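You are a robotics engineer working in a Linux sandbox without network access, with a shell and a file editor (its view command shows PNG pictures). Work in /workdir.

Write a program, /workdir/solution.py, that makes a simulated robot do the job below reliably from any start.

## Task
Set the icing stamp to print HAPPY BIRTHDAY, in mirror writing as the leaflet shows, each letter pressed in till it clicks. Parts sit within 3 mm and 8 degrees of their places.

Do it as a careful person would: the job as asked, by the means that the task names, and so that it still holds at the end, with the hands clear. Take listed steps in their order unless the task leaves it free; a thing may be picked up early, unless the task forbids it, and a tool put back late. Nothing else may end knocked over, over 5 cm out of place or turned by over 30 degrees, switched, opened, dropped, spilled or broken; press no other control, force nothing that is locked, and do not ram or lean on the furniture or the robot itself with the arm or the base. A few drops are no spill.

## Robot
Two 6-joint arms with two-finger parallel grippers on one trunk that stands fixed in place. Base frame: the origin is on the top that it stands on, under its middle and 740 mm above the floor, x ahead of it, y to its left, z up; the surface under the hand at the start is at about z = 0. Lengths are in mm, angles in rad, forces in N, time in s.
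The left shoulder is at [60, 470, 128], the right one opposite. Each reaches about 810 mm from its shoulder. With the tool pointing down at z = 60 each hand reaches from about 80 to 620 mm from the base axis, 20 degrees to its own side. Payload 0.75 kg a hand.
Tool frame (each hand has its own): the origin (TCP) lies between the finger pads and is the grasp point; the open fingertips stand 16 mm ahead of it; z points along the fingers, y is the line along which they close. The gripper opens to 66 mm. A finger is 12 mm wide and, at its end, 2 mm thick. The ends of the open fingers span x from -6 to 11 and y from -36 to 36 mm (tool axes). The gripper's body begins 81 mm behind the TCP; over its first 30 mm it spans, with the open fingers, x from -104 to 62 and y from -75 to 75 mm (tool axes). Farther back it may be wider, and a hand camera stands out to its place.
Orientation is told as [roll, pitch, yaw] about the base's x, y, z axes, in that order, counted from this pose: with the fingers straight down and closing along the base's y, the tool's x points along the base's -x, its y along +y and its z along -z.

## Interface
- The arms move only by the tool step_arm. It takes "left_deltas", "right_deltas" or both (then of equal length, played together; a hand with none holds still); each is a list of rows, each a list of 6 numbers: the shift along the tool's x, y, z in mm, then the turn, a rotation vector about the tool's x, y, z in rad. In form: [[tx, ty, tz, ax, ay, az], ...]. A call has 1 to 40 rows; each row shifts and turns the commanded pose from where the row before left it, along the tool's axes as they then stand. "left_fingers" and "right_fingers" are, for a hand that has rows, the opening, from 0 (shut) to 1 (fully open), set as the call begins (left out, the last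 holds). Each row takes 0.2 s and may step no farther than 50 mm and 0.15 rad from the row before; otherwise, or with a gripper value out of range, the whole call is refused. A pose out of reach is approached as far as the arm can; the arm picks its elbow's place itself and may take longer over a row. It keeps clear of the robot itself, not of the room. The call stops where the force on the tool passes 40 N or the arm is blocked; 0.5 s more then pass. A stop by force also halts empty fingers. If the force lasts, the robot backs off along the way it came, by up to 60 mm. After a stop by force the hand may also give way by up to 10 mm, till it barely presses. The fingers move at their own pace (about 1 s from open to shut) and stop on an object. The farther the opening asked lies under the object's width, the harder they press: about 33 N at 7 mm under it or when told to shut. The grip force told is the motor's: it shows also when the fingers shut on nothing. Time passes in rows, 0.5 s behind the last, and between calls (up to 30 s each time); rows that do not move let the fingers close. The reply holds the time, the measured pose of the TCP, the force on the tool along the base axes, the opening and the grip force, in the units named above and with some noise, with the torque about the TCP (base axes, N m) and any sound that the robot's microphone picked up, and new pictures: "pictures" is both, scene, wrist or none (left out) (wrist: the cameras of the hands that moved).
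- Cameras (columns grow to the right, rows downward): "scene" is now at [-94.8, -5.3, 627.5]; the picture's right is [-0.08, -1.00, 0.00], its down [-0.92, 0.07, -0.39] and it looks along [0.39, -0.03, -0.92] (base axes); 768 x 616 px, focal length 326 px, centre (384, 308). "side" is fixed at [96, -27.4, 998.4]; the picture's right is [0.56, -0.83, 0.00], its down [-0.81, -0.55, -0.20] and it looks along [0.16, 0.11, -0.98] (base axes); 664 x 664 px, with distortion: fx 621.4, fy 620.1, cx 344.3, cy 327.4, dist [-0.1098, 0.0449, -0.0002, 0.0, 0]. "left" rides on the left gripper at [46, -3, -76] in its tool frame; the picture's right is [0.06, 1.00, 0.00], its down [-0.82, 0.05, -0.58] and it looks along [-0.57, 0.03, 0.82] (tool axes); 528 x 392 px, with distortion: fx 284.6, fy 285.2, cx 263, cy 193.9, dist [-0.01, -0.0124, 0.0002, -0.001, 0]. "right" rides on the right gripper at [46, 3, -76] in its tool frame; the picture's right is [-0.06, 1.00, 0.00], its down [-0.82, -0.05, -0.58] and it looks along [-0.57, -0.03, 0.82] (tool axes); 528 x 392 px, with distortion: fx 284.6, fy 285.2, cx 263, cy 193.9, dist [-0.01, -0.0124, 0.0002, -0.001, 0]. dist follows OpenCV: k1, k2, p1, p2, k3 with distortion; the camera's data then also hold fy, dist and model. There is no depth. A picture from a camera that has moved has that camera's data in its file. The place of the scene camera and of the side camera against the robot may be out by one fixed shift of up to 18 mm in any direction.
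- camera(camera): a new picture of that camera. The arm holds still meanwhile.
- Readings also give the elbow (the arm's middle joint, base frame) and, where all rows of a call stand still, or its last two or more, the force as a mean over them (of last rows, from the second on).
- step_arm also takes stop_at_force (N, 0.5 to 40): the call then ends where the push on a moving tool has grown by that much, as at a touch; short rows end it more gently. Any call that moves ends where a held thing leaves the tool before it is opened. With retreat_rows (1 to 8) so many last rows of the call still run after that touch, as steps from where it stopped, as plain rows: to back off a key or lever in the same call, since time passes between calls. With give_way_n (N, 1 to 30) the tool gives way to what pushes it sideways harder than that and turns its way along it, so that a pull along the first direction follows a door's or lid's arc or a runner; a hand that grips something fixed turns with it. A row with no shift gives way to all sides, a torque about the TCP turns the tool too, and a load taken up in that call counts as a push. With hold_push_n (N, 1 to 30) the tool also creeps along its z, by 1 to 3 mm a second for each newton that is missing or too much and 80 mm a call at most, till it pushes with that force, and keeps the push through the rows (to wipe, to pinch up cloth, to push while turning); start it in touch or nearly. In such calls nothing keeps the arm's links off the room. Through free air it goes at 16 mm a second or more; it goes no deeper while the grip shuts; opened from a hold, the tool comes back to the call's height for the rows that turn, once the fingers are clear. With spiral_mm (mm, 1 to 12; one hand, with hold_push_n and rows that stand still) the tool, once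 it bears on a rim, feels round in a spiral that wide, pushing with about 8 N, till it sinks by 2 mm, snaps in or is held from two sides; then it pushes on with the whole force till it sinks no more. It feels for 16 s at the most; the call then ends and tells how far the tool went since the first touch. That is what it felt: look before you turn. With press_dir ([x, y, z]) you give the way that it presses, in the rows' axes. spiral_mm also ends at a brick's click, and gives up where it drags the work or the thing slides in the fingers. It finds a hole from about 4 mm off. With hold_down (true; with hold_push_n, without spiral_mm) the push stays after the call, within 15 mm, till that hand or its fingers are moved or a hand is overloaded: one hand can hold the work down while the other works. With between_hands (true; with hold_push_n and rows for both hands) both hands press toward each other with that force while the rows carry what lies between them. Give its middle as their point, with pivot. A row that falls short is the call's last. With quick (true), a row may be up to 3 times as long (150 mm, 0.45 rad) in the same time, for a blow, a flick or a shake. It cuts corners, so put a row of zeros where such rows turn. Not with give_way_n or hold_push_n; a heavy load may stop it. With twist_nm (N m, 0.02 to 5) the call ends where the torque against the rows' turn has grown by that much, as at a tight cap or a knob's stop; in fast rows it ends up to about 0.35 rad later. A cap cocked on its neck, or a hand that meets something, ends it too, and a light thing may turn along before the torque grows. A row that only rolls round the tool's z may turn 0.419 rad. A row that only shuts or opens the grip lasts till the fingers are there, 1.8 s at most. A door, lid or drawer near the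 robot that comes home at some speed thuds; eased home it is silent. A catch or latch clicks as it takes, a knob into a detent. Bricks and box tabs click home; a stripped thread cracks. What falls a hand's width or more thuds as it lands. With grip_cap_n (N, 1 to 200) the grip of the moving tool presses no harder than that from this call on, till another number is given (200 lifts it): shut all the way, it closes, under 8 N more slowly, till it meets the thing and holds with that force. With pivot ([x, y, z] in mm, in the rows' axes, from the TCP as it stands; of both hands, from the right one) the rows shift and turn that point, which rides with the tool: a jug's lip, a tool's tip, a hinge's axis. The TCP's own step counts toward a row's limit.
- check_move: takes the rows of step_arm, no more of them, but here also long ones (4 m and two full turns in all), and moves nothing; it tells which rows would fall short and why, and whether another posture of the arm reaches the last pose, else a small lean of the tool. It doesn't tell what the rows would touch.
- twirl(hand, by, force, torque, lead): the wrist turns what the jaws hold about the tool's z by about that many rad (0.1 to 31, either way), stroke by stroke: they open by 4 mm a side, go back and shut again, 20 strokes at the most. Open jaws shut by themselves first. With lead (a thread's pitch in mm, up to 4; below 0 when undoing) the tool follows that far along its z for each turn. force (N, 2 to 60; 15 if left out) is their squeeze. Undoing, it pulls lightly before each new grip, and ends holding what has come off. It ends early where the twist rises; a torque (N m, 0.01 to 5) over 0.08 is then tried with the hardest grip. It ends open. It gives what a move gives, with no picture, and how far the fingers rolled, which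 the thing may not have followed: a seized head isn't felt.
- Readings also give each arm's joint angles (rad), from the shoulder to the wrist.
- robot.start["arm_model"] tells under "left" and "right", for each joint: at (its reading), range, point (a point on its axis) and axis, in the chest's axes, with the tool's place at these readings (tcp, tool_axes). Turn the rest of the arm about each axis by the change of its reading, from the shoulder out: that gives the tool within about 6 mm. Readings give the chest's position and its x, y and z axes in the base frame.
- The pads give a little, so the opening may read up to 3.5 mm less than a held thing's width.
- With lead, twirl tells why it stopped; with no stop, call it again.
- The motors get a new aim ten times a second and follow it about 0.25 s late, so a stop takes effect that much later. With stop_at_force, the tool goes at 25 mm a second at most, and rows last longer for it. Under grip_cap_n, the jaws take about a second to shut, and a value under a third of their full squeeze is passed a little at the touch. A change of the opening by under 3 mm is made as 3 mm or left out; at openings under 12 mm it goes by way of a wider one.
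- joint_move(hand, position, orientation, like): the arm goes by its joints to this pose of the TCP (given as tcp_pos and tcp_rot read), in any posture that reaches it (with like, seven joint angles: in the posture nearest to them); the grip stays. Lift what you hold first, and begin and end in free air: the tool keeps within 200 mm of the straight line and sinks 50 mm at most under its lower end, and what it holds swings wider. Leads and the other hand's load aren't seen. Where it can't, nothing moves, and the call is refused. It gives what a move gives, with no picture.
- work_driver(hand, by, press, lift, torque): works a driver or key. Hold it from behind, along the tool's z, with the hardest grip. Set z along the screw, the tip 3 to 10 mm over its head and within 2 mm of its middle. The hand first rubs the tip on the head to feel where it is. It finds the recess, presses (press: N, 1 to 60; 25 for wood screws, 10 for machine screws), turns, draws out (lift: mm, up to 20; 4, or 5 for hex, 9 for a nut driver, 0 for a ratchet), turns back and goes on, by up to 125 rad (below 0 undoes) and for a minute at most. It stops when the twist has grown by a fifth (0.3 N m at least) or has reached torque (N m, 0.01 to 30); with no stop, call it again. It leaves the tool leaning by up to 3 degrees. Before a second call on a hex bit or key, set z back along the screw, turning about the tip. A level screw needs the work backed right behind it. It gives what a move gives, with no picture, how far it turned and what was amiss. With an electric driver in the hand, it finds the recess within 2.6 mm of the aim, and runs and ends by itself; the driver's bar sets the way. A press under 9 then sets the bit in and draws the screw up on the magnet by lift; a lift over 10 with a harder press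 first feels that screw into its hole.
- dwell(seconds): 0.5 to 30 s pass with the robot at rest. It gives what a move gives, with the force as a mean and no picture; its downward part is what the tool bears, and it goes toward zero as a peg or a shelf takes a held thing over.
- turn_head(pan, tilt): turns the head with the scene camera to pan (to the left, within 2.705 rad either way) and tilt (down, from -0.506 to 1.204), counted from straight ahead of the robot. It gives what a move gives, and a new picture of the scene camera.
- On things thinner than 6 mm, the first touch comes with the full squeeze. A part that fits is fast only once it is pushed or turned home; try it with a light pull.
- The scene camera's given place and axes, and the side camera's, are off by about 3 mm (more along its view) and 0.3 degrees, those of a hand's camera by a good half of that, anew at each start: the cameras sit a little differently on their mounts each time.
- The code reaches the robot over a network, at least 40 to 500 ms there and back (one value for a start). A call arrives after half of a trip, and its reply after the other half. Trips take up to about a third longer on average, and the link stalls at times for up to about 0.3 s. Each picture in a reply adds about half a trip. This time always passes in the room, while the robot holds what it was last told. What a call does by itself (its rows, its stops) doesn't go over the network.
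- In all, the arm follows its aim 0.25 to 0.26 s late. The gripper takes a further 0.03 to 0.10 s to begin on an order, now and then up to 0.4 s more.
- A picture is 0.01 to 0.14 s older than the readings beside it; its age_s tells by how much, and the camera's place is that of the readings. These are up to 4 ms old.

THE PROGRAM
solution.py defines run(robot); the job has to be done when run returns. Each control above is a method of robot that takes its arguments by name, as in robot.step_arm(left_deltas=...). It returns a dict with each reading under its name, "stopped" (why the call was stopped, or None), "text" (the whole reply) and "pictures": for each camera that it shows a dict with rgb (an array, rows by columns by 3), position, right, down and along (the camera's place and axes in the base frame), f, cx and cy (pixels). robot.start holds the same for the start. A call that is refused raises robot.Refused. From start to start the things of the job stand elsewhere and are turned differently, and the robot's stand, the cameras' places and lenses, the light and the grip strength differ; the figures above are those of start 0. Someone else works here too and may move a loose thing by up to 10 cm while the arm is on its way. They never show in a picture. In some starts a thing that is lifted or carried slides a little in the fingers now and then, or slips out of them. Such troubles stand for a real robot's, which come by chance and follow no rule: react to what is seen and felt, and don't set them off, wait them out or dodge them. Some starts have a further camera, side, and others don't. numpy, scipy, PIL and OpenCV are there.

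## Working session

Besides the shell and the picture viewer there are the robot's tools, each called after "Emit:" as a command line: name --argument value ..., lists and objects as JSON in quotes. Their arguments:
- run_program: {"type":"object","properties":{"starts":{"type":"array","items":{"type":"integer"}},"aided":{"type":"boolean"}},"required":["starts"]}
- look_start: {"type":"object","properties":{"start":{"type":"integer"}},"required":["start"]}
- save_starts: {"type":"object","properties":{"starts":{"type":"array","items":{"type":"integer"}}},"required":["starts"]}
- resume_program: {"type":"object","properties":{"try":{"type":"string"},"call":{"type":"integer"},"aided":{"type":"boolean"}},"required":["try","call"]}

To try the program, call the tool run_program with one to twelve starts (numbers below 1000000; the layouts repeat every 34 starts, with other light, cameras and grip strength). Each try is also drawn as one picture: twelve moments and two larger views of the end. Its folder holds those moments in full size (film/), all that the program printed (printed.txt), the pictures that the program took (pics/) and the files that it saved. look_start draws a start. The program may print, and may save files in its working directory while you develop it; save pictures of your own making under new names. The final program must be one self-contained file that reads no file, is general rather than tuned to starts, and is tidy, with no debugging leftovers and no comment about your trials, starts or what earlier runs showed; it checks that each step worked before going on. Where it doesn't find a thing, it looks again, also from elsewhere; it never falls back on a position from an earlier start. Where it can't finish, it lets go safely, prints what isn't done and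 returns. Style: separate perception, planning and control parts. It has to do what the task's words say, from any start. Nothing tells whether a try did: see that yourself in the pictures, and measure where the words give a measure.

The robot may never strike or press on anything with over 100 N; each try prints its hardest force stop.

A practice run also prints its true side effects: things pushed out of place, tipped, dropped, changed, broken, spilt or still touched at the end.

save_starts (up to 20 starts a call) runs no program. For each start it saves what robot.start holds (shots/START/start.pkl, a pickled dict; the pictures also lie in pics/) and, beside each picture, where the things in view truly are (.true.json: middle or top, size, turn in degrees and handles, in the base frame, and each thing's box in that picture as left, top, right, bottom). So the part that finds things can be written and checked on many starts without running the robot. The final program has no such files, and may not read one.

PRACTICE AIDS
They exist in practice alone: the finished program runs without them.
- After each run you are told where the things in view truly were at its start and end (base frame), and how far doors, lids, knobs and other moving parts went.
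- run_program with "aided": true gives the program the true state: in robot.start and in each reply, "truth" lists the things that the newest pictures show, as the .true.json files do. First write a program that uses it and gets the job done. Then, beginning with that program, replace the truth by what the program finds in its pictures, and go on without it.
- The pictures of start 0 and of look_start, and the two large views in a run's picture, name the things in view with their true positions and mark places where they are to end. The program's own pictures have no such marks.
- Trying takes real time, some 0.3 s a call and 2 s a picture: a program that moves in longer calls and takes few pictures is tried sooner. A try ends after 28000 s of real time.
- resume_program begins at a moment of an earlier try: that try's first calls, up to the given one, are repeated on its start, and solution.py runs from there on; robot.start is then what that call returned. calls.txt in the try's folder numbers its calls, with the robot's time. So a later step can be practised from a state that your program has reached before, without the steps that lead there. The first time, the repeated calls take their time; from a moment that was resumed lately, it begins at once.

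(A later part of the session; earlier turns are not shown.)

```bash
cd /workdir && cat src/f_arm.py
```

```text
# =============================================================================
# Control
# =============================================================================
class Setback(Exception):
    """A step did not go as planned."""


class NoPath(Setback):
    """An arm was not moved, for want of a clear path."""


def rows_through(poses):
    """The steps from each pose to the next, as the robot takes them."""
    steps = [inverse(a) @ b for a, b in zip(poses, poses[1:])]
    return [[float(value) for value in (*step[:3, 3], *to_rotvec(step[:3, :3]))] for step in steps]


class Softness:
    """How far the commands must lead an arm's soft joints; a Kalman filter learns it as the arm works.

    The unknowns are the drift of the commanded pose about PIVOT, a factor on the sag, and the joints' friction.
    `ways` is 1 or -1 for each joint that turns, and 0 for one that stands.
    """
    FRICTION = np.array([4.7, 3.5, 5.0, 1.5, 1.4, 5.0]) * 1e-3
    FRICTION_BY_LOAD = np.array([0, 0.48, 0.2, 0, 0, 0])
    PIVOT = np.array([300.0, 150.0, 100.0])
    TREMOR = np.diag(np.repeat([2e-3, 0.7], 3) ** 2)

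    def __init__(self, linkage):
        self.linkage = linkage
        self.values = np.r_[1.0, self.FRICTION]
        self.covariance = np.diag(np.r_[np.zeros(6), 0.15, 0.25 * self.FRICTION] ** 2)
        self.doubt_command(3)

    def doubt_command(self, tremors):
        self.covariance[:6, :6] += tremors ** 2 * self.TREMOR

    def terms(self, angles, ways):
        sag = self.linkage.sag(angles)
        return np.c_[sag + ways * self.FRICTION_BY_LOAD * abs(sag), ways * np.eye(6)]

    def lead(self, angles, ways=0):
        return self.terms(angles, ways) @ self.values

    def learn(self, angles, command, ways):
        """Takes in where a command has left the joints in free air, and gives that command less its drift."""
        self.doubt_command(0.25)
        to_joints = np.linalg.inv(self.linkage.jacobian(angles, apply(inverse(self.linkage.tool(angles)), self.PIVOT)))
        effects = np.c_[to_joints, self.terms(angles, ways)]
        surprise = self.linkage.solve(command) - angles - self.lead(angles, ways)
        play = np.where(ways == 0, 1.5 * (self.lead(angles, 1) - self.lead(angles)), 0) + 2e-3
        noise = to_joints @ self.TREMOR @ to_joints.T + np.diag(play ** 2 + (0.3 * surprise) ** 2)
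        gain = self.covariance @ effects.T @ np.linalg.inv(effects @ self.covariance @ effects.T + noise)
        self.covariance -= gain @ effects @ self.covariance
        turn, shift, change = np.split(gain @ surprise, [3, 6])
        self.values += change
        return frame(from_rotvec(-turn), self.PIVOT - shift) @ shifted(command, -self.PIVOT)


class Arm:
    """Moves one arm to true poses, making up for the errors of its readings and the softness of its joints."""
    SMALLEST_TURN = np.array([1.0, 1.0, 1.5, 7.0, 7.0, 7.0]) * 1e-3

    def __init__(self, robot, side):
        self.robot, self.side = robot, side
        self.linkage = Linkage(side)
        self.planner = Planner(self.linkage)
        self.opening = FULL_OPENING
        self.clicks = self.stops = 0
        self.read(robot.start)
        self.softness = Softness(self.linkage)
        self.command = self.holding(self.angles)
        self.stated_mount = inverse(self.reading) @ stated_camera_pose(robot.start["pictures"][side])
        self.calibration = Calibration(self.linkage, self.stated_mount)
        self.trail = line(self.linkage.drawn_in(shifted(self.reading, 120 * Z)), self.reading, 15.0)

    # ---- Readings
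    def read(self, reply):
        rotation = Rotation.from_euler("xyz", reply[f"{self.side}_tcp_rot"]).as_matrix() @ TOOL_DOWN
        self.reading = frame(rotation, reply[f"{self.side}_tcp_pos"])
        self.angles = self.linkage.solve(self.reading)
        self.width = float(reply[f"{self.side}_width"])
        self.force = np.array(reply[f"{self.side}_contact_force"], float)
        self.clicks += any(line.startswith("heard") and ("snap" in line or "click" in line)
                           for line in reply.get("text", "").splitlines())
        self.reply = reply

    @property
    def laden(self):
        return self.opening == 0 and self.width > 10

    @property
    def pose(self):
        return self.calibration.tool(self.angles)

    def look(self):
        self.send([self.command], pictures="wrist")
        return self.calibration.view(self.reply["pictures"][self.side], self.angles)

    # ---- Commands
    def send(self, commands, **options):
        """Plays commanded poses; the pictures come with the last call."""
        poses = [self.command]
        for command in commands:
            poses += line(poses[-1], command, 48.0, 0.145)
        rows = rows_through(poses)
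        pictures = {"pictures": options.pop("pictures")} if "pictures" in options else {}
        options[f"{self.side}_fingers"] = self.opening / FULL_OPENING
        for first in range(0, len(rows), 40):
            options[f"{self.side}_deltas"] = rows[first:first + 40]
            self.read(self.robot.step_arm(**options, **(pictures if first + 40 >= len(rows) else {})))
            self.command = poses[min(first + 40, len(rows))]
            if self.reply["stopped"]:
                self.command, self.stops = self.reading, self.stops + 1
                self.softness.doubt_command(6)
                raise Setback(f"the {self.side} arm was stopped: {self.reply['stopped']}")
            if re.search("out of reach|short by", self.reply["text"]):
                self.command = self.holding(self.angles)
                self.softness.doubt_command(15)
                raise Setback(f"the {self.side} arm fell short")

    def aim(self, pose):
        """The joint readings at which the tool truly has a pose."""
        return self.linkage.solve(pose) - self.calibration.offsets

    def holding(self, angles):
        """The command that holds the joints at some readings."""
        return self.linkage.tool(angles + self.softness.lead(angles))

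    def commands_for(self, path):
        return [self.holding(self.aim(pose)) for pose in path]

    def travel(self, path):
        """Runs along a path, to within the play of the joints."""
        turns = np.diff([self.angles, *map(self.aim, path)], axis=0)[-3:]
        self.send(self.commands_for(path + path[-1:]))
        if unlikeness(self.pose, path[-1]) > 45:
            raise Setback(f"the {self.side} arm has not arrived")
        ways = np.sign(turns[-1])
        self.command = self.softness.learn(self.angles, self.command, ways * (ways * turns.sum(0) > 0.04))

    def fine_aim(self, goal):
        """Like `aim`, but wrist joints that are nearly right stay, and the large joints make up for them."""
        aim = self.aim(goal)
        aim[3:] = np.where(abs(aim - self.angles) > self.SMALLEST_TURN, aim, self.angles)[3:]
        miss = apply(goal, TIP) - apply(self.calibration.tool(aim), TIP)
        aim[:3] += np.linalg.solve(self.linkage.jacobian(aim, TIP)[3:, :3], miss)
        return aim

    def advance(self, goal, boost=0.0):
        """A short move in which each joint's command leads it by its sag and friction."""
        before, standing, aim = self.angles, self.linkage.solve(self.command), self.fine_aim(goal)
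        ways = np.sign(aim - before) * (abs(aim - before) > self.SMALLEST_TURN)
        lead = self.softness.lead(aim, ways) + ways * boost
        count = len(line(self.pose, goal, 7.0, 0.04))
        commands = [self.linkage.tool(np.where(ways != 0, angles + lead, standing))
                    for angles in np.linspace(before, aim, count + 1)[1:]]
        self.send(commands + commands[-1:])
        return ways, (self.angles - before) * ways > 1.5e-3

    def settle(self, goal, shift=1.0, turn=DEG, tries=6):
        """Moves to a nearby pose in free air and corrects till it is there."""
        boost = np.zeros(6)
        for _ in range(tries):
            miss = difference(self.pose @ frame(origin=TIP), goal @ frame(origin=TIP))
            if np.linalg.norm(miss[3:] * [1, 1, 0.6]) < shift and np.linalg.norm(miss[:3]) < turn:
                break
            ways, moved = self.advance(goal, boost)
            self.command = self.softness.learn(self.angles, self.command, ways * moved)
            boost = (boost + 2e-3) * ((ways != 0) & ~moved)
        if unlikeness(self.pose, goal) > 12:
            raise Setback(f"the {self.side} arm has not arrived")

    def press(self, point, force):
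        """Pushes straight down with a point of the tool for a moment, then eases off."""
        start, give = self.linkage.solve(self.command), self.linkage.give(self.angles, point, -force * Z)
        pushing = self.angles + give + self.softness.lead(self.angles, np.sign(give) * [0, 1, 1, 0, 0, 0])
        self.send([self.linkage.tool(start + part * (pushing - start)) for part in (0.3, 0.6, 0.8, 1, 1, 1)])
        self.send([self.linkage.tool(start + part * (pushing - start)) for part in (0.5, 0, 0)])

    def rise(self, height):
        self.travel(line(self.pose, self.linkage.drawn_in(shifted(self.pose, height * Z)), 12.0))

    def set_fingers(self, opening):
        self.opening = opening
        self.send([self.command] * 5)

    # ---- Longer ways
    def first_shortfall(self, path):
        """The first pose of a path that the robot would not reach, for a joint's end or its own body; or None."""
        try:
            reply = self.robot.check_move(**{f"{self.side}_deltas": rows_through([self.command, *self.commands_for(path)])})
        except self.robot.Refused:
            return 0
        short = re.search(r"fall short: row (\d+)", reply["text"])
        return short and int(short[1]) - 1

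    def way_to(self, goal, room, onward=()):
        """A clear path to a pose that the robot would follow, and on through `onward`; or None."""
        for path in self.planner.routes(self.pose, goal, self.opening, room, self.laden):
            marks = path[::-(1 + len(path) // (40 - len(onward)))][::-1]
            short = self.first_shortfall([*marks, *onward])
            if short is None:
                return path
            if short >= len(marks) - 1:
                break
        return None

    def go(self, goal, room):
        path = self.way_to(goal, room)
        if path is None:
            raise NoPath(f"the {self.side} arm has no clear path")
        try:
            self.travel(path)
        finally:
            passed = path[:1 + np.argmin([unlikeness(pose, self.pose) for pose in path])]
            self.trail = (self.trail + passed)[-48:]

    def withdraw(self, room):
        """Goes to the parking pose, after retracing its way as far as it takes to find a path."""
        while self.trail:
            with suppress(NoPath):
                return self.go(self.planner.parking, room)
            self.trail, back = self.trail[:-4], self.trail[:-5:-1]
            self.travel(back)
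        return self.go(self.planner.parking, room)
```

```bash
cd /workdir && cat src/d_plan.py
```

```text
# =============================================================================
# Planning
# =============================================================================
@dataclass
class Solid:
    """A box, or a cylinder about its z."""
    pose: np.ndarray
    half: tuple
    round: bool = False


def pillar(x, y, radius, height):
    return Solid(frame(origin=(x, y, 0)), (radius, radius, height), True)


def leaflet_solid(pose, margin):
    """A leaflet with the wedge that it leans on."""
    middle = pose @ frame(rot_y(LEAFLET_LEAN)) @ frame(origin=(65, 0, LEAFLET_LENGTH / 2))
    return Solid(middle, np.array([65, LEAFLET_HALF_WIDTH, LEAFLET_LENGTH / 2]) + margin)


def bench_solids(neighbour, margin):
    """The two walls and the other kit, which keep their places against that kit's leaflet."""
    boxes = [((295, 0), (100, 1500, 1200)), ((0, 1157), (1200, 100, 1200)),
             ((-160, 0), (150, 235, 28)), ((-160, 0), (55, 55, 225))]
    return [leaflet_solid(neighbour, margin),
            *(Solid(frame(origin=neighbour[:3, 3] + [*middle, 0]), np.add(half, margin)) for middle, half in boxes)]


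ROBOT_SOLIDS = [pillar(0, 0, 44, 22), Solid(frame(rot_y(-12 * DEG)), (30, 30, 700), True),
                *(pillar(60, y, radius, height) for y in (-470, 470) for radius, height in ((112, 25), (85, 190)))]
# Before the first look, the hands keep out of all space in which something tall may stand.
UNSEEN_SOLIDS = [Solid(frame(origin=(300, 698, 0)), (900, 100, 1200)), Solid(frame(origin=(340, -440, 0)), (100, 100, 225)),
                 *(leaflet_solid(frame(origin=(420, y, 0)), 5) for y in (-440, -100, 220))]


class Room:
    """What the hand has to keep clear of."""

    def __init__(self, solids):
        self.axes = np.array([solid.pose[:3, :3] for solid in solids])
        self.middles = np.array([solid.pose[:3, 3] for solid in solids])
        self.halves = np.array([solid.half for solid in solids], float)
        self.round = np.array([solid.round for solid in solids])

    def distances(self, points):
        local = abs((points[None] - self.middles[:, None]) @ self.axes)
        local[self.round, :, 0] = np.hypot(local[self.round, :, 0], local[self.round, :, 1])
        local[self.round, :, 1] = 0
        excess = local - self.halves[:, None]
        return (np.linalg.norm(np.maximum(excess, 0), axis=2) + np.minimum(excess.max(2), 0)).min(0)


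def hand_at(tip, yaw, tilt=0.0):
    """The tool pose with the fingers' ends at a point, the camera opposite `yaw` and lowered by `tilt`."""
    rotation = rot_z(yaw) @ rot_y(-tilt) @ TOOL_DOWN
    return frame(rotation, np.asarray(tip, float) - rotation @ TIP)


def backed(pose, length):
    """A tool pose drawn back from its work, halfway between straight up and along the fingers."""
    return shifted(pose, length * unit(Z - pose[:3, 2]))


def line(start, end, shift=30.0, turn=0.1):
    """Evenly spaced poses after `start`, up to `end`."""
    change = difference(end, start)
    count = int(np.ceil(max(np.linalg.norm(change[:3]) / turn, np.linalg.norm(change[3:]) / shift, 1)))
    return [frame(from_rotvec(change[:3] * part) @ start[:3, :3], start[:3, 3] + change[3:] * part)
            for part in np.arange(1, count + 1) / count]


class Planner:
    """Clearances and paths for one arm."""
    FINGER_MARGIN, BODY_MARGIN, LINK_RADIUS, CRANK_RADIUS, LOAD_RADIUS = 3.0, 7.0, 52.0, 62.0, 17.0
    TRAVEL_HEIGHTS = (70.0, 100.0, 150.0, 220.0, 320.0, 45.0)
    TRAVEL_MARGIN = 8.0
    TRAVEL_SLACK = 0.07

    def __init__(self, linkage):
        self.linkage = linkage
        self.parking = hand_at((290, 440, 320), -0.1) if linkage.shoulder[1] > 0 else hand_at((290, -420, 320), 0.2)
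        self.shapes = {}

    def link_clearance(self, pose, room, slack=0.0):
        """The room to spare round the arm's links; below zero they are too close or the pose is out of reach."""
        if not self.linkage.reaches(pose, slack):
            return -np.inf
        angles = self.linkage.solve(pose)
        elbow, wrist, _ = self.linkage.chain(angles)
        links = [*np.linspace(elbow, wrist, 6), *apply(pose, np.outer([-130, -165, -230], Z))]
        gaps = room.distances(np.array([*links, self.linkage.crank(angles)]))
        return float(min(gaps[:-1].min() - self.LINK_RADIUS, gaps[-1] - self.CRANK_RADIUS))

    def clearance(self, pose, opening, room, laden=False, slack=0.0):
        """The room to spare round the whole arm, with the hand and what it holds."""
        spare = self.link_clearance(pose, room, slack)
        if spare == -np.inf:
            return spare
        if round(opening) not in self.shapes:
            self.shapes[round(opening)] = hand_points(round(opening))
        fingers, body = (apply(pose, points) for points in self.shapes[round(opening)])
        gaps = room.distances(np.vstack([fingers, body, apply(pose, TIP)]))
        return float(min(spare, gaps[:len(fingers)].min() - self.FINGER_MARGIN,
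                         min(gaps[len(fingers):-1].min(), body[:, 2].min()) - self.BODY_MARGIN,
                         gaps[-1] - self.LOAD_RADIUS if laden else np.inf))

    def raised(self, pose, height):
        return self.linkage.drawn_in(shifted(pose, max(height - apply(pose, TIP)[2], 0) * Z))

    def swing(self, start, end):
        """Poses in which the joints turn evenly while the fingertips keep to an even arc."""
        first, last = self.linkage.solve(start), self.linkage.solve(end)
        axis = self.linkage.shoulder * [1, 1, 0]
        tips = [apply(pose, TIP) - axis for pose in (start, end)]
        polar = np.array([[heading(tip), np.hypot(*tip[:2]), tip[2]] for tip in tips])
        arc = np.linalg.norm((polar[1] - polar[0]) * [polar[:, 1].max(), 1, 1])
        count = int(np.ceil(max(arc / 28, np.linalg.norm(last - first) / 0.11, 1)))
        path = []
        for part in np.arange(1, count + 1) / count:
            rotation = self.linkage.tool(first + (last - first) * part)[:3, :3]
            azimuth, radius, height = polar[0] + (polar[1] - polar[0]) * part
            tip = axis + [radius * np.cos(azimuth), radius * np.sin(azimuth), height]
            path.append(self.linkage.drawn_in(frame(rotation, tip - rotation @ TIP)))
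        return path

    def routes(self, start, goal, opening, room, laden):
        """Clear paths: direct ones, then some by way of the parking pose."""
        yield from islice(self.hops(start, goal, opening, room, laden), 6)
        legs = (self.hops(a, b, opening, room, laden) for a, b in ((start, self.parking), (self.parking, goal)))
        yield from (out + back for out, back in islice(zip(*legs), 4))

    def hops(self, start, goal, opening, room, laden):
        """Paths that rise, swing over and come down on the goal; the low ones first, the tight ones last."""
        tight = []
        for height in self.TRAVEL_HEIGHTS:
            first, last = self.raised(start, height), self.raised(goal, height)
            rise, descent = line(start, first), line(last, goal)
            if min(self.link_clearance(pose, room, self.TRAVEL_SLACK) for pose in rise[1:] + descent) < -5:
                continue
            for swing in self.swings(first, last):
                spare = self.TRAVEL_MARGIN
                for pose in swing:
                    if spare > -1:
                        spare = min(spare, self.clearance(pose, opening, room, laden, self.TRAVEL_SLACK))
                if spare == self.TRAVEL_MARGIN:
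                    yield rise + swing + descent
                elif spare > -1:
                    tight.append((spare, rise + swing + descent))
        yield from (path for _, path in sorted(tight, key=lambda option: -option[0]))

    def swings(self, start, end):
        """The direct swing, then some in which the hand turns upright at an easy reach."""
        yield self.swing(start, end)
        ends = np.array([self.linkage.solve(start), self.linkage.solve(end)])
        height = max(apply(start, TIP)[2], apply(end, TIP)[2])
        inward = -np.sign(self.linkage.shoulder[1])
        for azimuth in (inward * np.clip(inward * ends[:, 0].mean(), 0.35, 1.1), inward * 0.8):
            tip = self.linkage.shoulder * [1, 1, 0] + rot_z(azimuth) @ [330, 0, height]
            stops = [start, *(hand_at(tip, azimuth - np.clip(roll, -2.8, 2.8)) for roll in ends[:, 5]), end]
            yield [pose for a, b in zip(stops, stops[1:]) for pose in self.swing(a, b)]


@dataclass(eq=False)
class Tile:
    """What is known of a loose tile: first its spot, after a close look its pose, then its letter.

    `level` is the height of what it lies on: the table, or the stamp if it has fallen there.
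    """
    spot: np.ndarray
    level: float = 0.0
    pose: np.ndarray = None
    letter: str = None
    head: tuple = (0.0, 0.0, 0.0)
    viewpoints: list = field(default_factory=list)
    moves: int = 0
    setbacks: int = 0

    def forget(self):
        self.pose = self.letter = None

    def put(self, pose):
        self.pose, self.spot, self.head = pose, pose[:2, 3].copy(), pose[:3, 1]

    def as_before(self, pose):
        """A pose or its half turn, whichever leaves the head where it was; H and I do not show it."""
        return pose if pose[:3, 1] @ self.head >= 0 else pose @ HALF_TURN

    def in_turn(self, options):
        """Options, starting further down the list the more often this tile has given trouble."""
        first = self.setbacks // 2 % max(len(options), 1)
        return options[first:] + options[:first]

    @property
    def rise(self):
        """How far over its middle the tile has to be held, where it has sunk between the stamp's rims."""
        return max(self.level + 7 - self.pose[2, 3], 0)

    @property
    def solid(self):
        if self.pose is None:
            return pillar(*self.spot, 18, self.level + 23)
        return Solid(self.pose @ frame(origin=LETTER_HEIGHT / 2 * Z), TILE_HALF + 1 + LETTER_HEIGHT / 2 * Z)


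@dataclass
class Workplace:
    """What is known of the table; `doubt` is how far the furniture may be from where it is thought."""
    stamp: np.ndarray = None
    leaflet: np.ndarray = None
    neighbour: np.ndarray = None
    doubt: float = 20.0
    tiles: list = field(default_factory=list)
    seated: list = field(default_factory=list)
    blanks: list = field(default_factory=list)

    def furniture(self):
        if self.neighbour is None:
            return ROBOT_SOLIDS + UNSEEN_SOLIDS
        return [*ROBOT_SOLIDS, leaflet_solid(self.leaflet, self.doubt), *bench_solids(self.neighbour, self.doubt)]

    def room(self, without=None):
        solids = self.furniture() + [tile.solid for tile in self.tiles if tile is not without]
        if self.stamp is not None:
            solids.append(Solid(self.stamp, (*STAMP_HALF, RIM)))
            solids += [Solid(self.stamp @ socket_pose(index), TILE_HALF + LETTER_HEIGHT * Z) for index in self.seated]
        return Room(solids)

    def note_tiles(self, view, close=False):
        """Adds the white spots that are no part of something known; in a close view they must look like tiles."""
        furniture = Room(self.furniture())
        known = [apply(self.stamp, corners((*-STAMP_HALF, 0), (*STAMP_HALF, RIM)))]
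        known += [apply(self.stamp @ socket_pose(index), corners(*tile_box(3))) for index in self.seated]
        known += [apply(pose, leaflet_corners(4)) for pose in (self.leaflet, self.neighbour)]
        for spot in find_tile_spots(view.without(*known)):
            point = np.r_[spot, 14.0]
            way = unit(view.pose[:3, 3] - point)
            gaps = furniture.distances(point + way * np.arange(0, 200, 4.0)[:, None])
            if way[2] > 0.55 and gaps[0] > 7 and gaps.min() > -6 and self.is_new(spot):
                middle = confirmed_spot(view, spot) if close else spot
                if middle is not None and self.is_new(middle):
                    self.tiles.append(Tile(middle))

    def suspect_stamp(self):
        """Notes that a tile may lie on the stamp."""
        if not any(tile.level for tile in self.tiles):
            self.tiles.append(Tile(self.stamp[:2, 3], RIM))

    def is_new(self, spot):
        return all(np.linalg.norm(spot - other) > 16 for other in self.blanks + [tile.spot for tile in self.tiles])

    def twin_of(self, tile):
        """Another entry for the same tile, if there is one."""
        return next((other for other in self.tiles if other is not tile and np.linalg.norm(other.spot - tile.spot) < 13), None)

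    def candidate(self, letter):
        """The tile to work on for a letter: one that bears it, or else the handiest of those not yet read."""
        def rank(tile):
            way = np.linalg.norm(tile.spot - self.stamp[:2, 3])
            return tile.setbacks // 3, -tile.level, not tile.letter, tile.pose is None, way

        return min((tile for tile in self.tiles if tile.letter in (letter, None) and tile.setbacks < 9), key=rank, default=None)


@dataclass
class Grip:
    """A way to take a tile: the arm, the tool's pose in the tile's frame and the opening beforehand."""
    side: str
    hold: np.ndarray
    opening: float
    spare: float

    @property
    def is_square(self):
        return abs(self.hold[:3, 1]).max() > 0.99

    def fits(self, width):
        """Whether fingers shut to this width hold the tile; in a skew hold it may swing square."""
        expected = grip_width(self.hold)
        return (expected if self.is_square else 2 * TILE_HALF.min()) - 3.5 < width < expected + 1.5


@dataclass
class Move:
    """A grip, and the pose in which the tile is let go."""
    grip: Grip
    place: np.ndarray


def grip_width(hold):
    return 2 * float(abs(hold[:3, 1]) @ (TILE_HALF + LETTER_HEIGHT / 2 * Z))


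def hold_toward(pose, toward, tilt, rise=0.0):
    return inverse(pose) @ hand_at(pose[:3, 3] + rise * Z, heading(toward), tilt)


def facings(pose):
    """The ways in which a hand can face for its fingers to close along a level axis of a tile."""
    return [sign * np.cross(axis, Z) for axis in pose[:3, :3].T if abs(axis[2]) < 0.6 for sign in (1, -1)]


class Tactics:
    """Chooses where to look from, how to take a tile and where to put it.

    A lying tile is taken with the hand leaning over its letter and set down with the hand leaning
    the other way, which stands it up. Where there is no room for that, it is first put elsewhere.
    `can_reach(side, pose, room, play)` has the last word on each pose at which a tile is taken or left.
    """
    HOVER = 30.0
    TAKE_TILT, LEAVE_TILT = 45 * DEG, -37 * DEG
    SETTING_RISE = 2.5
    AMPLE = 6.0

    def __init__(self, planners, workplace, can_reach):
        self.planners, self.workplace, self.can_reach = planners, workplace, can_reach

    # ---- Looking
    def stamp_viewpoints(self, side, count):
        """Poses from which the stamp is seen, as unlike as can be, the most upright one first."""
        planner, room = self.planners[side], self.workplace.room()
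        centre = apply(self.workplace.stamp, RIM * Z)
        azimuth = heading(centre - planner.linkage.shoulder)
        poses = []
        leans = [np.zeros(3)] + [rot_z(azimuth + way * DEG) @ Y * -angle * DEG
                                 for way in (0, 40, -40, 90, -90, 180) for angle in (25, 42)]
        for lean, yaw in product(leans, np.arange(-150, 151, 50) * DEG):
            rotation = from_rotvec(lean) @ rot_z(azimuth + yaw) @ TOOL_DOWN
            if (rotation @ [-0.33, 0, 0.94])[2] > -0.68:
                continue
            options = (frame(rotation, centre - rotation @ [20 - 0.33 * far, 0, far]) for far in (100, 140, 190, 250, 320))
            poses += islice((pose for pose in options if apply(pose, TIP)[2] > 90
                             and planner.clearance(pose, FULL_OPENING, room) > 30), 1)
        if not poses:
            return []
        angles = np.array([planner.linkage.solve(pose) for pose in poses])
        chosen = [int(np.argmin([distance(pose, self.workplace.stamp) / 100 + 3 * pose[2, 2] for pose in poses]))]
        while len(chosen) < min(count, len(poses)):
            unlike = np.linalg.norm((angles[:, None] - angles[chosen]) * [3, 3, 3, 2, 2, 0.7], axis=2).min(1)
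            chosen.append(int(unlike.argmax()))
        return [poses[index] for index in chosen[:1] + sorted(chosen[1:], key=lambda index: angles[index, 5])]

    def viewpoints(self, spot, used=(), level=0.0, away=58.0, lean=-8 * DEG):
        """Arms and poses for a look at a spot, first those tilted by about `lean` and unlike the `used` poses."""
        room, options = self.workplace.room(), []
        for side, planner in self.planners.items():
            azimuth = heading(spot - planner.linkage.shoulder[:2])
            for yaw, tilt in product(np.arange(-135, 136, 45) * DEG, np.array([0, -15, -30, -42, 15, 30]) * DEG):
                pose = backed(hand_at((*spot, level + 12), azimuth + yaw, tilt), away)
                alike = max([pose[:3, 0] @ other[:3, 0] + 1 for other in used], default=0)
                options.append((abs(tilt - lean) + 0.05 * abs(yaw) + 0.7 * alike + 0.6 * (side == "right"), side, pose))
        for _, side, pose in sorted(options, key=lambda option: option[0]):
            if self.planners[side].clearance(pose, USUAL_OPENING, room) > Planner.TRAVEL_MARGIN:
                yield side, pose

    def sweep(self):
        """Spots over which the hands' cameras see round the stamp and then over the whole table."""
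        round_stamp = apply(self.workplace.stamp, [[0, 70, 0], [0, -70, 0], [125, 0, 0], [-125, 0, 0]])
        back = self.workplace.leaflet[0, 3]
        table = [(x, y) for y in (-130, 70, 280, 490) for x in (100, 230, back - 150, back - 40, back + 60)]
        return np.vstack([round_stamp[:, :2], table])

    # ---- Gripping
    def spare(self, side, tool, opening, room):
        """The room to spare at a tool pose and over it; little is left where the arm cannot rise to travel."""
        planner, hover = self.planners[side], backed(tool, self.HOVER)
        spare = planner.clearance(tool, opening, room)
        if spare < 0:
            return spare
        aloft = planner.link_clearance(planner.raised(hover, planner.TRAVEL_HEIGHTS[0]), room, planner.TRAVEL_SLACK)
        return min(spare, planner.clearance(hover, opening, room), max(aloft, 0.5))

    def grips(self, side, pose, holds, room):
        """Those of the holds, each given with a cost, for which there is room; the best first."""
        options = []
        for hold, cost in holds:
            for gap, extra in ((14, 0), (9, 2)):
                opening = grip_width(hold) + gap
                spare = self.spare(side, pose @ hold, opening, room)
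                if spare > 0:
                    options.append((cost + extra - min(spare, self.AMPLE), Grip(side, hold, opening, spare - extra)))
                if spare > self.AMPLE or spare == -np.inf:
                    break
        return [grip for _, grip in sorted(options, key=lambda option: option[0])]

    def turning_holds(self, pose):
        """Holds from which a quarter turn brings the letter nearer to the top."""
        sides = facings(pose) if pose[2, 2] < -0.8 else [] if is_upright(pose) else [-pose[:3, 2]]
        return [(hold_toward(pose, toward, self.TAKE_TILT), 0) for toward in sides]

    def shifting_holds(self, tile):
        """Holds by which a tile is moved as it lies."""
        holds = [(hold_toward(tile.pose, toward, tilt * DEG, tile.rise), abs(tilt) / 20)
                 for toward in facings(tile.pose) for tilt in (0, 12, -12, 24, -24, 36, -36, 45)]
        return [(hold, cost + 2 * abs(hold[2, 1]) + 60 * (1 - abs(hold[:3, 1]).max())) for hold, cost in holds]

    def skew_holds(self, tile):
        """Holds across a tile's corners, good only for getting it out of a tight place."""
        options = product(facings(tile.pose), (15, -15, 30, -30, 45), (0, 15, -15, 30, -30, 45, -45))
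        return [(hold_toward(tile.pose, rot_z(skew * DEG) @ toward, tilt * DEG, tile.rise), abs(tilt) / 20 + abs(skew) / 8)
                for toward, skew, tilt in options]

    def setting_holds(self, index):
        """Holds on an upright tile with which the left hand fits over a socket."""
        room, holds = self.workplace.room(), []
        for toward, tilt in product((X, -X), (0, 12, -12, 24, -24)):
            hold = hold_toward(frame(), toward, tilt * DEG, self.SETTING_RISE + abs(tilt) / 20)
            tool = self.workplace.stamp @ socket_pose(index, 12) @ hold
            spare = self.spare("left", tool, grip_width(hold) + 10, room)
            if spare > 0:
                holds.append((hold, abs(tilt) / 3 + (toward[0] < 0) - min(spare, self.AMPLE)))
        return holds

    def setting_grip(self, tile, index):
        """The grip with which a tile goes straight into its socket, or None."""
        if not is_upright(tile.pose):
            return None
        holds, room = self.setting_holds(index), self.workplace.room(tile)
        seat = self.workplace.stamp @ socket_pose(index)
        for grip in tile.in_turn(self.grips("left", tile.pose, holds, room)):
            if all(self.can_reach("left", end @ grip.hold, room, 4) for end in (tile.pose, seat)):
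                return grip
        return None

    # ---- Putting down
    def free_spots(self, tile, room):
        """Spots in easy reach of the left arm with room round them; near the tile, unless it has been moved often."""
        spots = ground_grid(np.arange(100.0, 520, 18), np.arange(-90.0, 410, 18), 10).reshape(-1, 3)
        reach = np.linalg.norm((spots - self.planners["left"].linkage.shoulder)[:, :2], axis=1)
        gaps, ways = room.distances(spots), np.linalg.norm(spots[:, :2] - tile.spot, axis=1)
        from_mast = np.linalg.norm(spots, axis=1)
        cost = (abs(ways - 30 * np.clip(tile.moves - 1, 0, 5)) + 2 * np.maximum(abs(reach - 400) - 90, 0)
                + np.maximum(220 - from_mast, 0) - 3 * gaps.clip(0, 55))
        free = (gaps > 32) & (reach > 240) & (reach < 570) & (from_mast > 140)
        return [spots[index, :2] for index in np.argsort(cost) if free[index]]

    def prospect(self, pose, room, index):
        """The grip with which the left hand will take a tile next, or None; an unread tile may face either way."""
        if not is_upright(pose):
            choices = [self.turning_holds(pose)]
        elif index is not None:
            choices = [self.setting_holds(index)]
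        else:
            choices = [[(hold_toward(frame(), toward, 0), 0)] for toward in (X, -X)]
        best = [max(self.grips("left", pose, holds, room), key=lambda grip: grip.spare, default=None) for holds in choices]
        return min(best, key=lambda grip: grip.spare) if all(best) else None

    def placing(self, tile, grip, turn, index):
        """A move that puts a gripped tile where it is handy, after the hand's tilt has changed by `turn`."""
        room = self.workplace.room(tile)
        tool = tile.pose @ grip.hold
        rotation = from_rotvec(-turn * tool[:3, 1]) @ tile.pose[:3, :3]
        height = abs(rotation[2]) @ TILE_HALF + LETTER_HEIGHT * (rotation[2, 2] < -0.8) + (5.0 if tile.level else 0.7)
        shoulder = self.planners[grip.side].linkage.shoulder[:2]
        spots = [spot for spot in self.free_spots(tile, room) if np.linalg.norm(spot - shoulder) < 690]
        most, best = 0, None
        for (count, spot), yaw in product(enumerate(spots), (0, 30, -30, 60, -60, 90, -90, 120, -120, 150, -150, 180)):
            if most > self.AMPLE + 2 - count / 10 and best:
                break
            place = frame(rot_z(yaw * DEG) @ rotation, (*spot, height))
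            spare = self.spare(grip.side, place @ grip.hold, grip.opening, room)
            onward = self.prospect(levelled(place), room, index) if spare > most else None
            if (onward and onward.spare > most and self.can_reach(grip.side, place @ grip.hold, room, 7)
                    and self.can_reach("left", levelled(place) @ onward.hold, room, 7)):
                most, best = min(spare, onward.spare), Move(grip, place)
        return best

    def move(self, tile, index=None):
        """The next move that brings a tile nearer to standing ready for its socket (if known), or None."""
        room = self.workplace.room(tile)
        turning = ([] if tile.level else self.turning_holds(tile.pose), self.LEAVE_TILT - self.TAKE_TILT)
        shifting, skew = (self.shifting_holds(tile), 0.0), (self.skew_holds(tile), 0.0)
        ways = tile.in_turn([*product(self.planners, (turning, shifting)), *product(self.planners, [skew])])
        for roomy, (side, (holds, turn)) in product((True, False), ways):
            grips = [grip for grip in self.grips(side, tile.pose, holds, room) if (grip.spare > 2) == roomy]
            reachable = (grip for grip in tile.in_turn(grips) if self.can_reach(side, tile.pose @ grip.hold, room, 4))
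            for grip in islice(reachable, 3):
                move = self.placing(tile, grip, turn, index)
                if move is not None:
                    return move
        return None
```

```bash
cd /workdir && cat src/a_head.py; cat dev_tail.py; cat w3.py; cat show.py
```

```text
"""Sets an icing stamp to print HAPPY BIRTHDAY.

Loose letter tiles are found in the pictures, stood upright, read, and pressed
into their sockets in the order of the leaflet. The file has four parts:
geometry and models, perception, planning, control.
"""
import re
from contextlib import suppress
from dataclasses import dataclass, field
from functools import cached_property
from itertools import islice, product

import cv2
import numpy as np
from scipy.optimize import least_squares
from scipy.spatial.transform import Rotation

# =============================================================================
# Geometry and models (mm, rad; a pose is a 4 x 4 matrix)
# =============================================================================
X, Y, Z = np.eye(3)
DEG = np.pi / 180


def frame(rotation=np.eye(3), origin=(0, 0, 0)):
    pose = np.eye(4)
    pose[:3, :3], pose[:3, 3] = rotation, origin
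    return pose


def inverse(pose):
    return frame(pose[:3, :3].T, -pose[:3, 3] @ pose[:3, :3])


def apply(pose, points):
    return np.asarray(points) @ pose[:3, :3].T + pose[:3, 3]


def shifted(pose, shift):
    return frame(pose[:3, :3], pose[:3, 3] + shift)


def rot_x(angle):
    c, s = np.cos(angle), np.sin(angle)
    return np.array([[1, 0, 0], [0, c, -s], [0, s, c]])


def rot_y(angle):
    c, s = np.cos(angle), np.sin(angle)
    return np.array([[c, 0, s], [0, 1, 0], [-s, 0, c]])


def rot_z(angle):
    c, s = np.cos(angle), np.sin(angle)
    return np.array([[c, -s, 0], [s, c, 0], [0, 0, 1]])


def from_rotvec(vector):
    return cv2.Rodrigues(np.array(vector, float))[0]


def to_rotvec(rotation):
    return Rotation.from_matrix(rotation).as_rotvec()


def difference(pose, reference):
    """Turn and shift that take `reference` to `pose`, along the outer axes."""
    return np.r_[to_rotvec(pose[:3, :3] @ reference[:3, :3].T), pose[:3, 3] - reference[:3, 3]]


def distance(a, b):
    return float(np.linalg.norm(a[:3, 3] - b[:3, 3]))


def unlikeness(a, b):
    """One measure for the shift and the turn between two tool poses."""
    return float(np.linalg.norm(difference(a, b) * [150, 150, 150, 1, 1, 1]))


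def heading(vector):
    return float(np.arctan2(vector[1], vector[0]))


def wrap(angle):
    return (angle + np.pi) % (2 * np.pi) - np.pi


def unit(vectors):
    return vectors / (np.linalg.norm(vectors, axis=-1, keepdims=True) + 1e-9)


# The stamp's frame lies on the table under its middle, y toward the short row.
# Seen from above, the text runs from +x to -x: mirror writing.
ROWS = (("HAPPY", 24.0), ("BIRTHDAY", -24.0))
TEXT = "".join(word for word, _ in ROWS)
SOCKETS = np.array([[((len(word) - 1) / 2 - i) * 23.0, y] for word, y in ROWS for i in range(len(word))])
MOUTH = np.array([9.4, 11.4])
RIM = 33.0
FLOOR = 26.0
STAMP_HALF = np.array([102.0, 46.0])
PLATE_HALF = np.array([98.0, 42.0])
PLATE_THICKNESS = 2.0
WALL = 2.0

# A tile's frame lies in the middle of its body, the letter on +z, its head toward +y.
TILE_HALF = np.array([8.0, 10.0, 10.0])
TILE_ROUND = 0.35
LETTER_HALF = np.array([6.3, 8.6])
LETTER_HEIGHT = 2.4
STROKE_RADIUS = 1.25
BOWL = [(-3.8, 7.3), (0.5, 7.3), (3.5, 6.1), (5, 3.1), (3.5, 0.1), (0.5, -1.1), (-3.8, -1.1)]
STEM = [(-3.8, -7.3), (-3.8, 7.3)]
FONT = {
    "A": [[(-5.2, -7.3), (0, 7.3), (5.2, -7.3)], [(-3.4, -2.5), (3.4, -2.5)]],
    "B": [STEM, [(-3.8, 7.3), (1, 7.3), (3.4, 6.3), (4.3, 3.8), (3.4, 1.3), (1, 0.3), (-3.8, 0.3)],
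          [(1, 0.3), (4, -0.9), (5, -3.5), (4, -6.2), (1, -7.3), (-3.8, -7.3)]],
    "D": [STEM, [(-3.8, 7.3), (-0.2, 7.3), (3.2, 5.8), (5, 1.8), (5, -1.8), (3.2, -5.8), (-0.2, -7.3), (-3.8, -7.3)]],
    "E": [[(4.5, 7.3), (-3.8, 7.3), (-3.8, -7.3), (4.5, -7.3)], [(-3.8, 0), (3, 0)]],
    "H": [[(-4.4, -7.3), (-4.4, 7.3)], [(4.4, -7.3), (4.4, 7.3)], [(-4.4, 0), (4.4, 0)]],
    "I": [[(0, -7.3), (0, 7.3)], [(-2.6, 7.3), (2.6, 7.3)], [(-2.6, -7.3), (2.6, -7.3)]],
    "L": [[(-3.8, 7.3), (-3.8, -7.3), (4.5, -7.3)]],
    "P": [STEM, BOWL],
    "R": [STEM, BOWL, [(0.3, -1.1), (5, -7.3)]],
    "T": [[(0, -7.3), (0, 7.3)], [(-5.2, 7.3), (5.2, 7.3)]],
    "V": [[(-5.2, 7.3), (0, -7.3), (5.2, 7.3)]],
    "Y": [[(-5.2, 7.3), (0, 0), (5.2, 7.3)], [(0, 0), (0, -7.3)]],
}
REVERSIBLE = "HI"
HALF_TURN = frame(rot_z(np.pi))

# A leaflet's frame lies on the table in the middle of its foot; it leans back toward +x.
LEAFLET_HALF_WIDTH, LEAFLET_LENGTH, LEAFLET_LEAN = 211.2, 301.6, 30 * DEG

# Tool frame: the middle of the fingers' ends, and the outline of an open finger.
TIP = np.array([4.0, 0.0, 16.0])
TIP_HALF_WIDTH = 5.1
FULL_OPENING, USUAL_OPENING = 66.0, 34.0
FINGER_OUTLINE = np.array([[12.1, 40.3, 0], [9.1, 32.9, 16], [-1.1, 32.8, 16], [-8.2, 35.0, 0]])
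TOOL_DOWN = np.diag([-1.0, 1.0, -1.0])


class Linkage:
    """Closed-form kinematics of one arm: waist, shoulder, elbow, forearm roll, wrist pitch, wrist roll."""
    UPPER_ARM, CRANK = float(np.hypot(59.55, 300)), float(np.arctan2(59.55, 300))
    FOREARM, HAND = 300.0, 199.8
    FLANGE = np.array([[0.0, 0, 1], [0, 1, 0], [-1, 0, 0]])
    REACH = 597.0
    LOW = np.array([-2.2, -0.8, 0.3, -2.0, 0.25, -2.93])
    HIGH = np.array([2.2, 1.12, 2.95, 2.0, 2.11, 2.93])
    STIFFNESS = np.array([43.0, 265.0, 227.0, 10.0, 37.0, 10.4]) * 1e3
    WEIGHTS = np.array([6.7, 7.1, 0.55])

    def __init__(self, side):
        self.shoulder = np.array([60.0, 470.0 if side == "left" else -470.0, 128.0])

    def chain(self, angles):
        """The elbow's and the wrist's places and the tool's pose."""
        waist = rot_z(angles[0])
        elbow = self.shoulder + waist @ rot_y(angles[1] + self.CRANK) @ Z * self.UPPER_ARM
        forearm = waist @ rot_y(angles[1] + angles[2] - np.pi / 2)
        wrist = elbow + forearm[:, 0] * self.FOREARM
        rotation = forearm @ rot_x(angles[3]) @ rot_y(angles[4]) @ rot_x(angles[5]) @ self.FLANGE
        return elbow, wrist, frame(rotation, wrist + rotation[:, 2] * self.HAND)

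    def tool(self, angles):
        return self.chain(angles)[2]

    def crank(self, angles):
        """The corner of the upper arm, which stands out behind the elbow."""
        return self.shoulder + rot_z(angles[0]) @ rot_y(angles[1]) @ Z * 300

    def wrist_from_shoulder(self, pose):
        return pose[:3, 3] - pose[:3, 2] * self.HAND - self.shoulder

    def solve(self, pose):
        """Joint angles for a tool pose, with the elbow up; limits are not heeded."""
        wrist = self.wrist_from_shoulder(pose)
        a, b, span = self.UPPER_ARM, self.FOREARM, np.linalg.norm(wrist)
        at_shoulder = np.arccos(np.clip((a * a + span * span - b * b) / (2 * a * span), -1, 1))
        at_elbow = np.arccos(np.clip((a * a + b * b - span * span) / (2 * a * b), -1, 1))
        waist = heading(wrist)
        shoulder = np.arctan2(np.hypot(*wrist[:2]), wrist[2]) - at_shoulder - self.CRANK
        elbow = np.pi - at_elbow + self.CRANK
        m = (rot_z(waist) @ rot_y(shoulder + elbow - np.pi / 2)).T @ pose[:3, :3] @ self.FLANGE.T
        return np.array([waist, shoulder, elbow, np.arctan2(m[1, 0], -m[2, 0]),
                         np.arccos(np.clip(m[0, 0], -1, 1)), np.arctan2(m[0, 1], m[0, 2])])

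    def reaches(self, pose, slack=0.0):
        """Whether a pose lies well inside the arm's reach and its joints' limits."""
        if np.linalg.norm(self.wrist_from_shoulder(pose)) > self.REACH + 1e-3:
            return False
        angles = self.solve(pose)
        return bool((angles > self.LOW - slack).all() and (angles < self.HIGH + slack).all())

    def jacobian(self, angles, point):
        """The turn and the shift of a point of the tool, with a column for each joint."""
        here, *moved = (self.tool(angles + turn) @ frame(origin=point) for turn in 1e-4 * np.eye(7, 6, -1))
        return np.transpose([difference(pose, here) for pose in moved]) / 1e-4

    def give(self, angles, point, force):
        """How far the joints' commands must lead for a point of the tool to push with a force."""
        return force @ self.jacobian(angles, point)[3:] / self.STIFFNESS

    def sag(self, angles):
        """How far the joints' commands must lead to bear the weights at the elbow, the wrist and the tool."""
        chains = (self.chain(angles + turn) for turn in 1e-4 * np.eye(7, 6, -1))
        energy = np.array([self.WEIGHTS @ [elbow[2], wrist[2], tool[2, 3]] for elbow, wrist, tool in chains])
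        return (energy[1:] - energy[0]) / 1e-4 / self.STIFFNESS

    def drawn_in(self, pose):
        """A pose, moved level toward the shoulder as far as it is out of reach."""
        wrist = self.wrist_from_shoulder(pose)
        excess = np.hypot(*wrist[:2]) - np.sqrt(max(self.REACH ** 2 - wrist[2] ** 2, 0))
        return shifted(pose, -max(excess, 0) * unit(wrist * [1, 1, 0]))


def socket_pose(index, lift=0.0):
    """The pose of a tile in its socket, or `lift` higher, in the stamp's frame."""
    return frame(origin=(*SOCKETS[index], FLOOR + TILE_HALF[2] + lift))


def corners(low, high):
    return np.array(list(product(*zip(low, high))), float)


def tile_box(margin=0.0):
    """The lowest and the highest corner of a tile with its letter."""
    return -TILE_HALF - margin, TILE_HALF + LETTER_HEIGHT * Z + margin


def leaflet_corners(margin=0.0):
    side, low, high = LEAFLET_HALF_WIDTH + margin, -margin, LEAFLET_LENGTH + margin
    return np.array([[0, side, low], [0, side, high], [0, -side, high], [0, -side, low]]) @ rot_y(LEAFLET_LEAN).T


def rest_height(rotation):
    """Height of a tile's middle over the surface that it rests on."""
    return float(abs(rotation[2]) @ TILE_HALF + (LETTER_HEIGHT if rotation[2, 2] < -0.9 else 0))


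def levelled(pose, level=0.0):
    """A tile's pose once it has come to rest on the face that is nearest to the bottom."""
    axis = abs(pose[2, :3]).argmax()
    up = pose[:3, axis] * np.sign(pose[2, axis])
    rotation = from_rotvec(unit(np.cross(up, Z)) * np.arccos(min(up[2], 1))) @ pose[:3, :3]
    return frame(rotation, (*pose[:2, 3], level + rest_height(rotation)))


def laid_flat(pose):
    return frame(rot_z(heading(pose[:3, 0])), (*pose[:2, 3], 0))


def is_upright(pose):
    return pose[2, 2] > 0.8


def hand_points(opening):
    """Points on the gripper's surface in the tool frame: the fingers' and the body's."""
    rises = [0, 4, 8, 12, 16, 23, 30, 38, 46, 56, 66, 77]
    known = [0, 16, 46, 56, 88]
    fingers = []
    for rise in rises:
        back, front = np.interp(rise, known, [-1.1, -8.2, -21, -26, -26]), np.interp(rise, known, [9.1, 12.1, 25, 30, 30])
        inner, outer = np.interp(rise, known, [0, 1, 3, 4, 4]), np.interp(rise, known, [2, 8, 21, 23, 24])
        for x, y, side in product(np.linspace(back, front, 3), (inner, outer), (-1, 1)):
            fingers.append([x, side * (opening / 2 + y), TIP[2] - rise])
    rail = product((-20, 20), np.linspace(-75, 75, 13), (-72, -97))
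    camera = product((33, 46, 62), (-12, 0, 12), (-70, -92))
    outline = [(-35, -84), (-50, -84), (-66, -85), (-82, -86), (-100, -87), (-105, -100), (-110, -113), (-100, -140)]
    bracket = [(x, y, z) for x, z in outline for y in np.linspace(-29, 29, 5)]
    return np.array(fingers), np.array([*rail, *camera, *bracket], float)

import pickle, sys, functools, traceback
np.set_printoptions(linewidth=200,suppress=True,precision=1)
LOG=[];CALLS=[0];TRACE=open('trace.txt','w')
def say(*a): print(f'[{CALLS[0]}]',*a,file=TRACE,flush=True)
class Spy:
    def __init__(s,robot): s._r=robot;s.start=robot.start;s.Refused=robot.Refused
    def __getattr__(s,name):
        f=getattr(s._r,name)
        def g(**k):
            CALLS[0]+=1;r=f(**k)
            extra=[l for l in r['text'].split('\n') if l and not l.startswith(('time','left_','right_','left joints allow','right joints allow','chest','head','truth','every row'))]
            if r['stopped'] or extra: say('   reply',name,r['stopped'],[e[:200] for e in extra if not e.startswith('stopped')])
            return r
        return g
def wrap_(owner,name,show):
    f=owner[name] if isinstance(owner,dict) else getattr(owner,name)
    @functools.wraps(f)
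    def g(*a,**k):
        r=f(*a,**k);show(r,*a,**k);return r
    if isinstance(owner,dict): owner[name]=g
    else: setattr(owner,name,g)
def _look(r,arm):
    p={k:v for k,v in arm.reply['pictures'][arm.side].items() if k!='rgb'}
    LOG.append(dict(call=CALLS[0],side=arm.side,pic=p,pose=arm.pose,mount=arm.calibration.mount,angles=arm.angles,where=sys._getframe(2+(sys._getframe(2).f_code.co_name=='look_from')).f_code.co_name,fits=[],seated=list(JOB[0].workplace.seated),stamp=JOB[0].workplace.stamp,truth=arm.reply.get('truth')))
wrap_(Arm,'look',_look)
def _fit(kind):
    def show(r,view,guess,*a,**k):
        c=sys._getframe(2).f_code.co_name
        if c in('find_resting_tile','find_fallen_tile','<listcomp>','fit_stamp_roughly_seen','find_stamp'): return
        if LOG: LOG[-1]['fits'].append((kind,guess,r and r.pose))
        d='' if r is None else difference(r.pose,guess)*[57.3,57.3,57.3,1,1,1] if np.shape(guess)==(4,4) else r.pose[:3,3]-[*guess[:2],0]
        say('  ',c,kind,r and (r.matched,r.expected),d)
    return show
wrap_(globals(),'fit_tile',_fit('tile'));wrap_(globals(),'find_resting_tile',_fit('rest'));wrap_(globals(),'find_fallen_tile',lambda r,*a:(LOG[-1]['fits'].append(('fallen',np.zeros(2),r)),say('   fallen',r is not None and (r[:3,3],r[2,:3]))));wrap_(globals(),'fit_stamp',_fit('stamp'))
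wrap_(globals(),'read_letter',lambda r,*a:say('   read',r and r[0]))
wrap_(globals(),'letter_evidence',lambda r,*a:say('   evidence',r))
wrap_(Tactics,'move',lambda r,s,t,*a:say('move',t.spot,t.letter,r and (r.grip.side,round(r.grip.spare,1),'U' if is_upright(r.place) else 's',r.place[:2,3])))
wrap_(Job,'can_reach',lambda r,s,side,p,*a:r or say('   cannot reach',side,apply(p,TIP)))
wrap_(Job,'fetch',lambda r,s,i:say('SET',i,TEXT[i],r and r[0].spot))
wrap_(globals(),'solve_calibrations',lambda r,cs,st:say('calibrated',r is not None and r[:2,3],[(len(c.sights),c.offsets/DEG) for c in cs]))
wrap_(Workplace,'note_tiles',lambda r,s,*a,**k:say('spots',len(s.tiles),[t.spot.round().astype(int).tolist()+['up']*bool(t.level) for t in s.tiles if t.pose is None],s.leaflet[:2,3],s.neighbour[:2,3],'stamp',s.stamp[:2,3]))
_settle=Arm.settle
def settle_(self,goal,*a,**k):
    c=CALLS[0];_settle(self,goal,*a,**k);m=difference(self.pose@frame(origin=TIP),goal@frame(origin=TIP))
    say('     settle',a,CALLS[0]-c,m*[57.3,57.3,57.3,1,1,1])
Arm.settle=settle_
JOB=[]
wrap_(Job,'__init__',lambda r,s,*a:JOB.append(s))

_print=print
def print(*a,**k):
    if 'file' not in k:
        say('PRINT',*a);PRINTS.append(a)
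        if sys.exc_info()[0] and not isinstance(sys.exc_info()[1],Setback): say(traceback.format_exc())
        if len(PRINTS)>6: return
    _print(*a,**k)
PRINTS=[]
SIGHT=[]
wrap_(Job,'sight_socket',lambda r,s,arm,hold,i:(SIGHT.append((r,i)),say('     hold',difference(r[0],JOB[0].held[1].hold)*[57.3,57.3,57.3,1,1,1])))
def state(tag,arm):
    (hold,stamp),index=SIGHT[-1]
    P=inverse(stamp@socket_pose(index))@arm.pose@inverse(hold);b=apply(P,[0,0,-10])
    say('  ',tag,'bottom',b+[0,0,10],to_rotvec(P[:3,:3])/DEG,'force',arm.force,'w',arm.width)
def _send(r,arm,*a,**k):
    f=sys._getframe(3)
    if f.f_code.co_name=='press' or f.f_code.co_name=='advance' and f.f_back.f_code.co_name=='push_home': state(f.f_code.co_name,arm)
wrap_(Arm,'send',_send)
wrap_(Job,'sight_stamp',lambda r,s,*a:say('     stamp at',r[:3,3],round(heading(r[:3,0])/DEG,1)))
_run=run
def run(robot):
    try: _run(Spy(robot))
    finally:
        pickle.dump(LOG,open('log.pkl','wb'))
        _print('seated',len(JOB[0].workplace.seated),'prints',len(PRINTS))

MOVES=[]
_send0=Arm.send
def send_(self,commands,**k):
    f=sys._getframe(1);names=[]
    while f and len(names)<6:
        if f.f_code.co_name not in('g','settle_'): names.append(f.f_code.co_name)
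        f=f.f_back
    before=(self.linkage.solve(self.command),self.angles.copy())
    try: return _send0(self,commands,**k)
    finally: MOVES.append(dict(call=CALLS[0],side=self.side,by=names,cmd0=before[0],q0=before[1],cmds=np.array([self.linkage.solve(c) for c in commands]),q=self.angles.copy(),
        joints=self.reply.get(f'{self.side}_joint angles'),values=self.softness.values.copy(),force=self.force,width=self.width,time=self.reply.get('time'),stopped=self.reply['stopped'],offsets=self.calibration.offsets))
Arm.send=send_
_run1=run
def run(robot):
    try: _run1(robot)
    finally: pickle.dump(MOVES,open('moves.pkl','wb'))
exec(open('lib.py').read())
np.set_printoptions(precision=1)
M=pickle.load(open(f'runs/{sys.argv[1]}/moves.pkl','rb'))
a,b=int(sys.argv[2]),int(sys.argv[3])
for m in M:
    if a<=m['call']<=b:
        f=lambda v:' '.join(f'{x*1e3:6.1f}' for x in v)
        print(m['call'],m['side'][0],f"{m['by'][0][:7]:7s}",len(m['cmds']),'dc',f(m['cmds'][-1]-m['cmd0']),'| dq',f(m['q']-m['q0']),'| lag',f(m['cmds'][-1]-m['q']))
exec(open('lib.py').read())
ims=[]
for a in sys.argv[1:]:
    d,cs=a.split(':');L=load_log(d)
    for c in cs.split(','):
        l=L[int(c)];v=view_of(l);im=cv2.resize(cv2.imread(l['file']),None,fx=1.5,fy=1.5,interpolation=cv2.INTER_CUBIC)
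        for k,g,r in l['fits']:
            P=r if r is not None else g
            if P.ndim==1: pts=np.r_[P[:2],10][None]
            elif k=='stamp': pts=apply(P,np.vstack([np.zeros((1,3))]+[e.points for e in stamp_edges(v,P,l['seated'])]))
            else: pts=apply(P,tile_edges(v,P).points)
            for p in v.project(pts): cv2.circle(im,tuple(map(int,(p*1.5+.25).clip(-9,9999).round())),1,(0,220,0) if r is not None else (255,0,0),-1)
        im=im[:420,130:660].copy();cv2.putText(im,f"{c} {l['side'][0]} {l['where']}",(3,14),0,.5,(0,0,255));ims.append(im)
mont(ims,'v/a.png',min(3,len(ims)),1)
```

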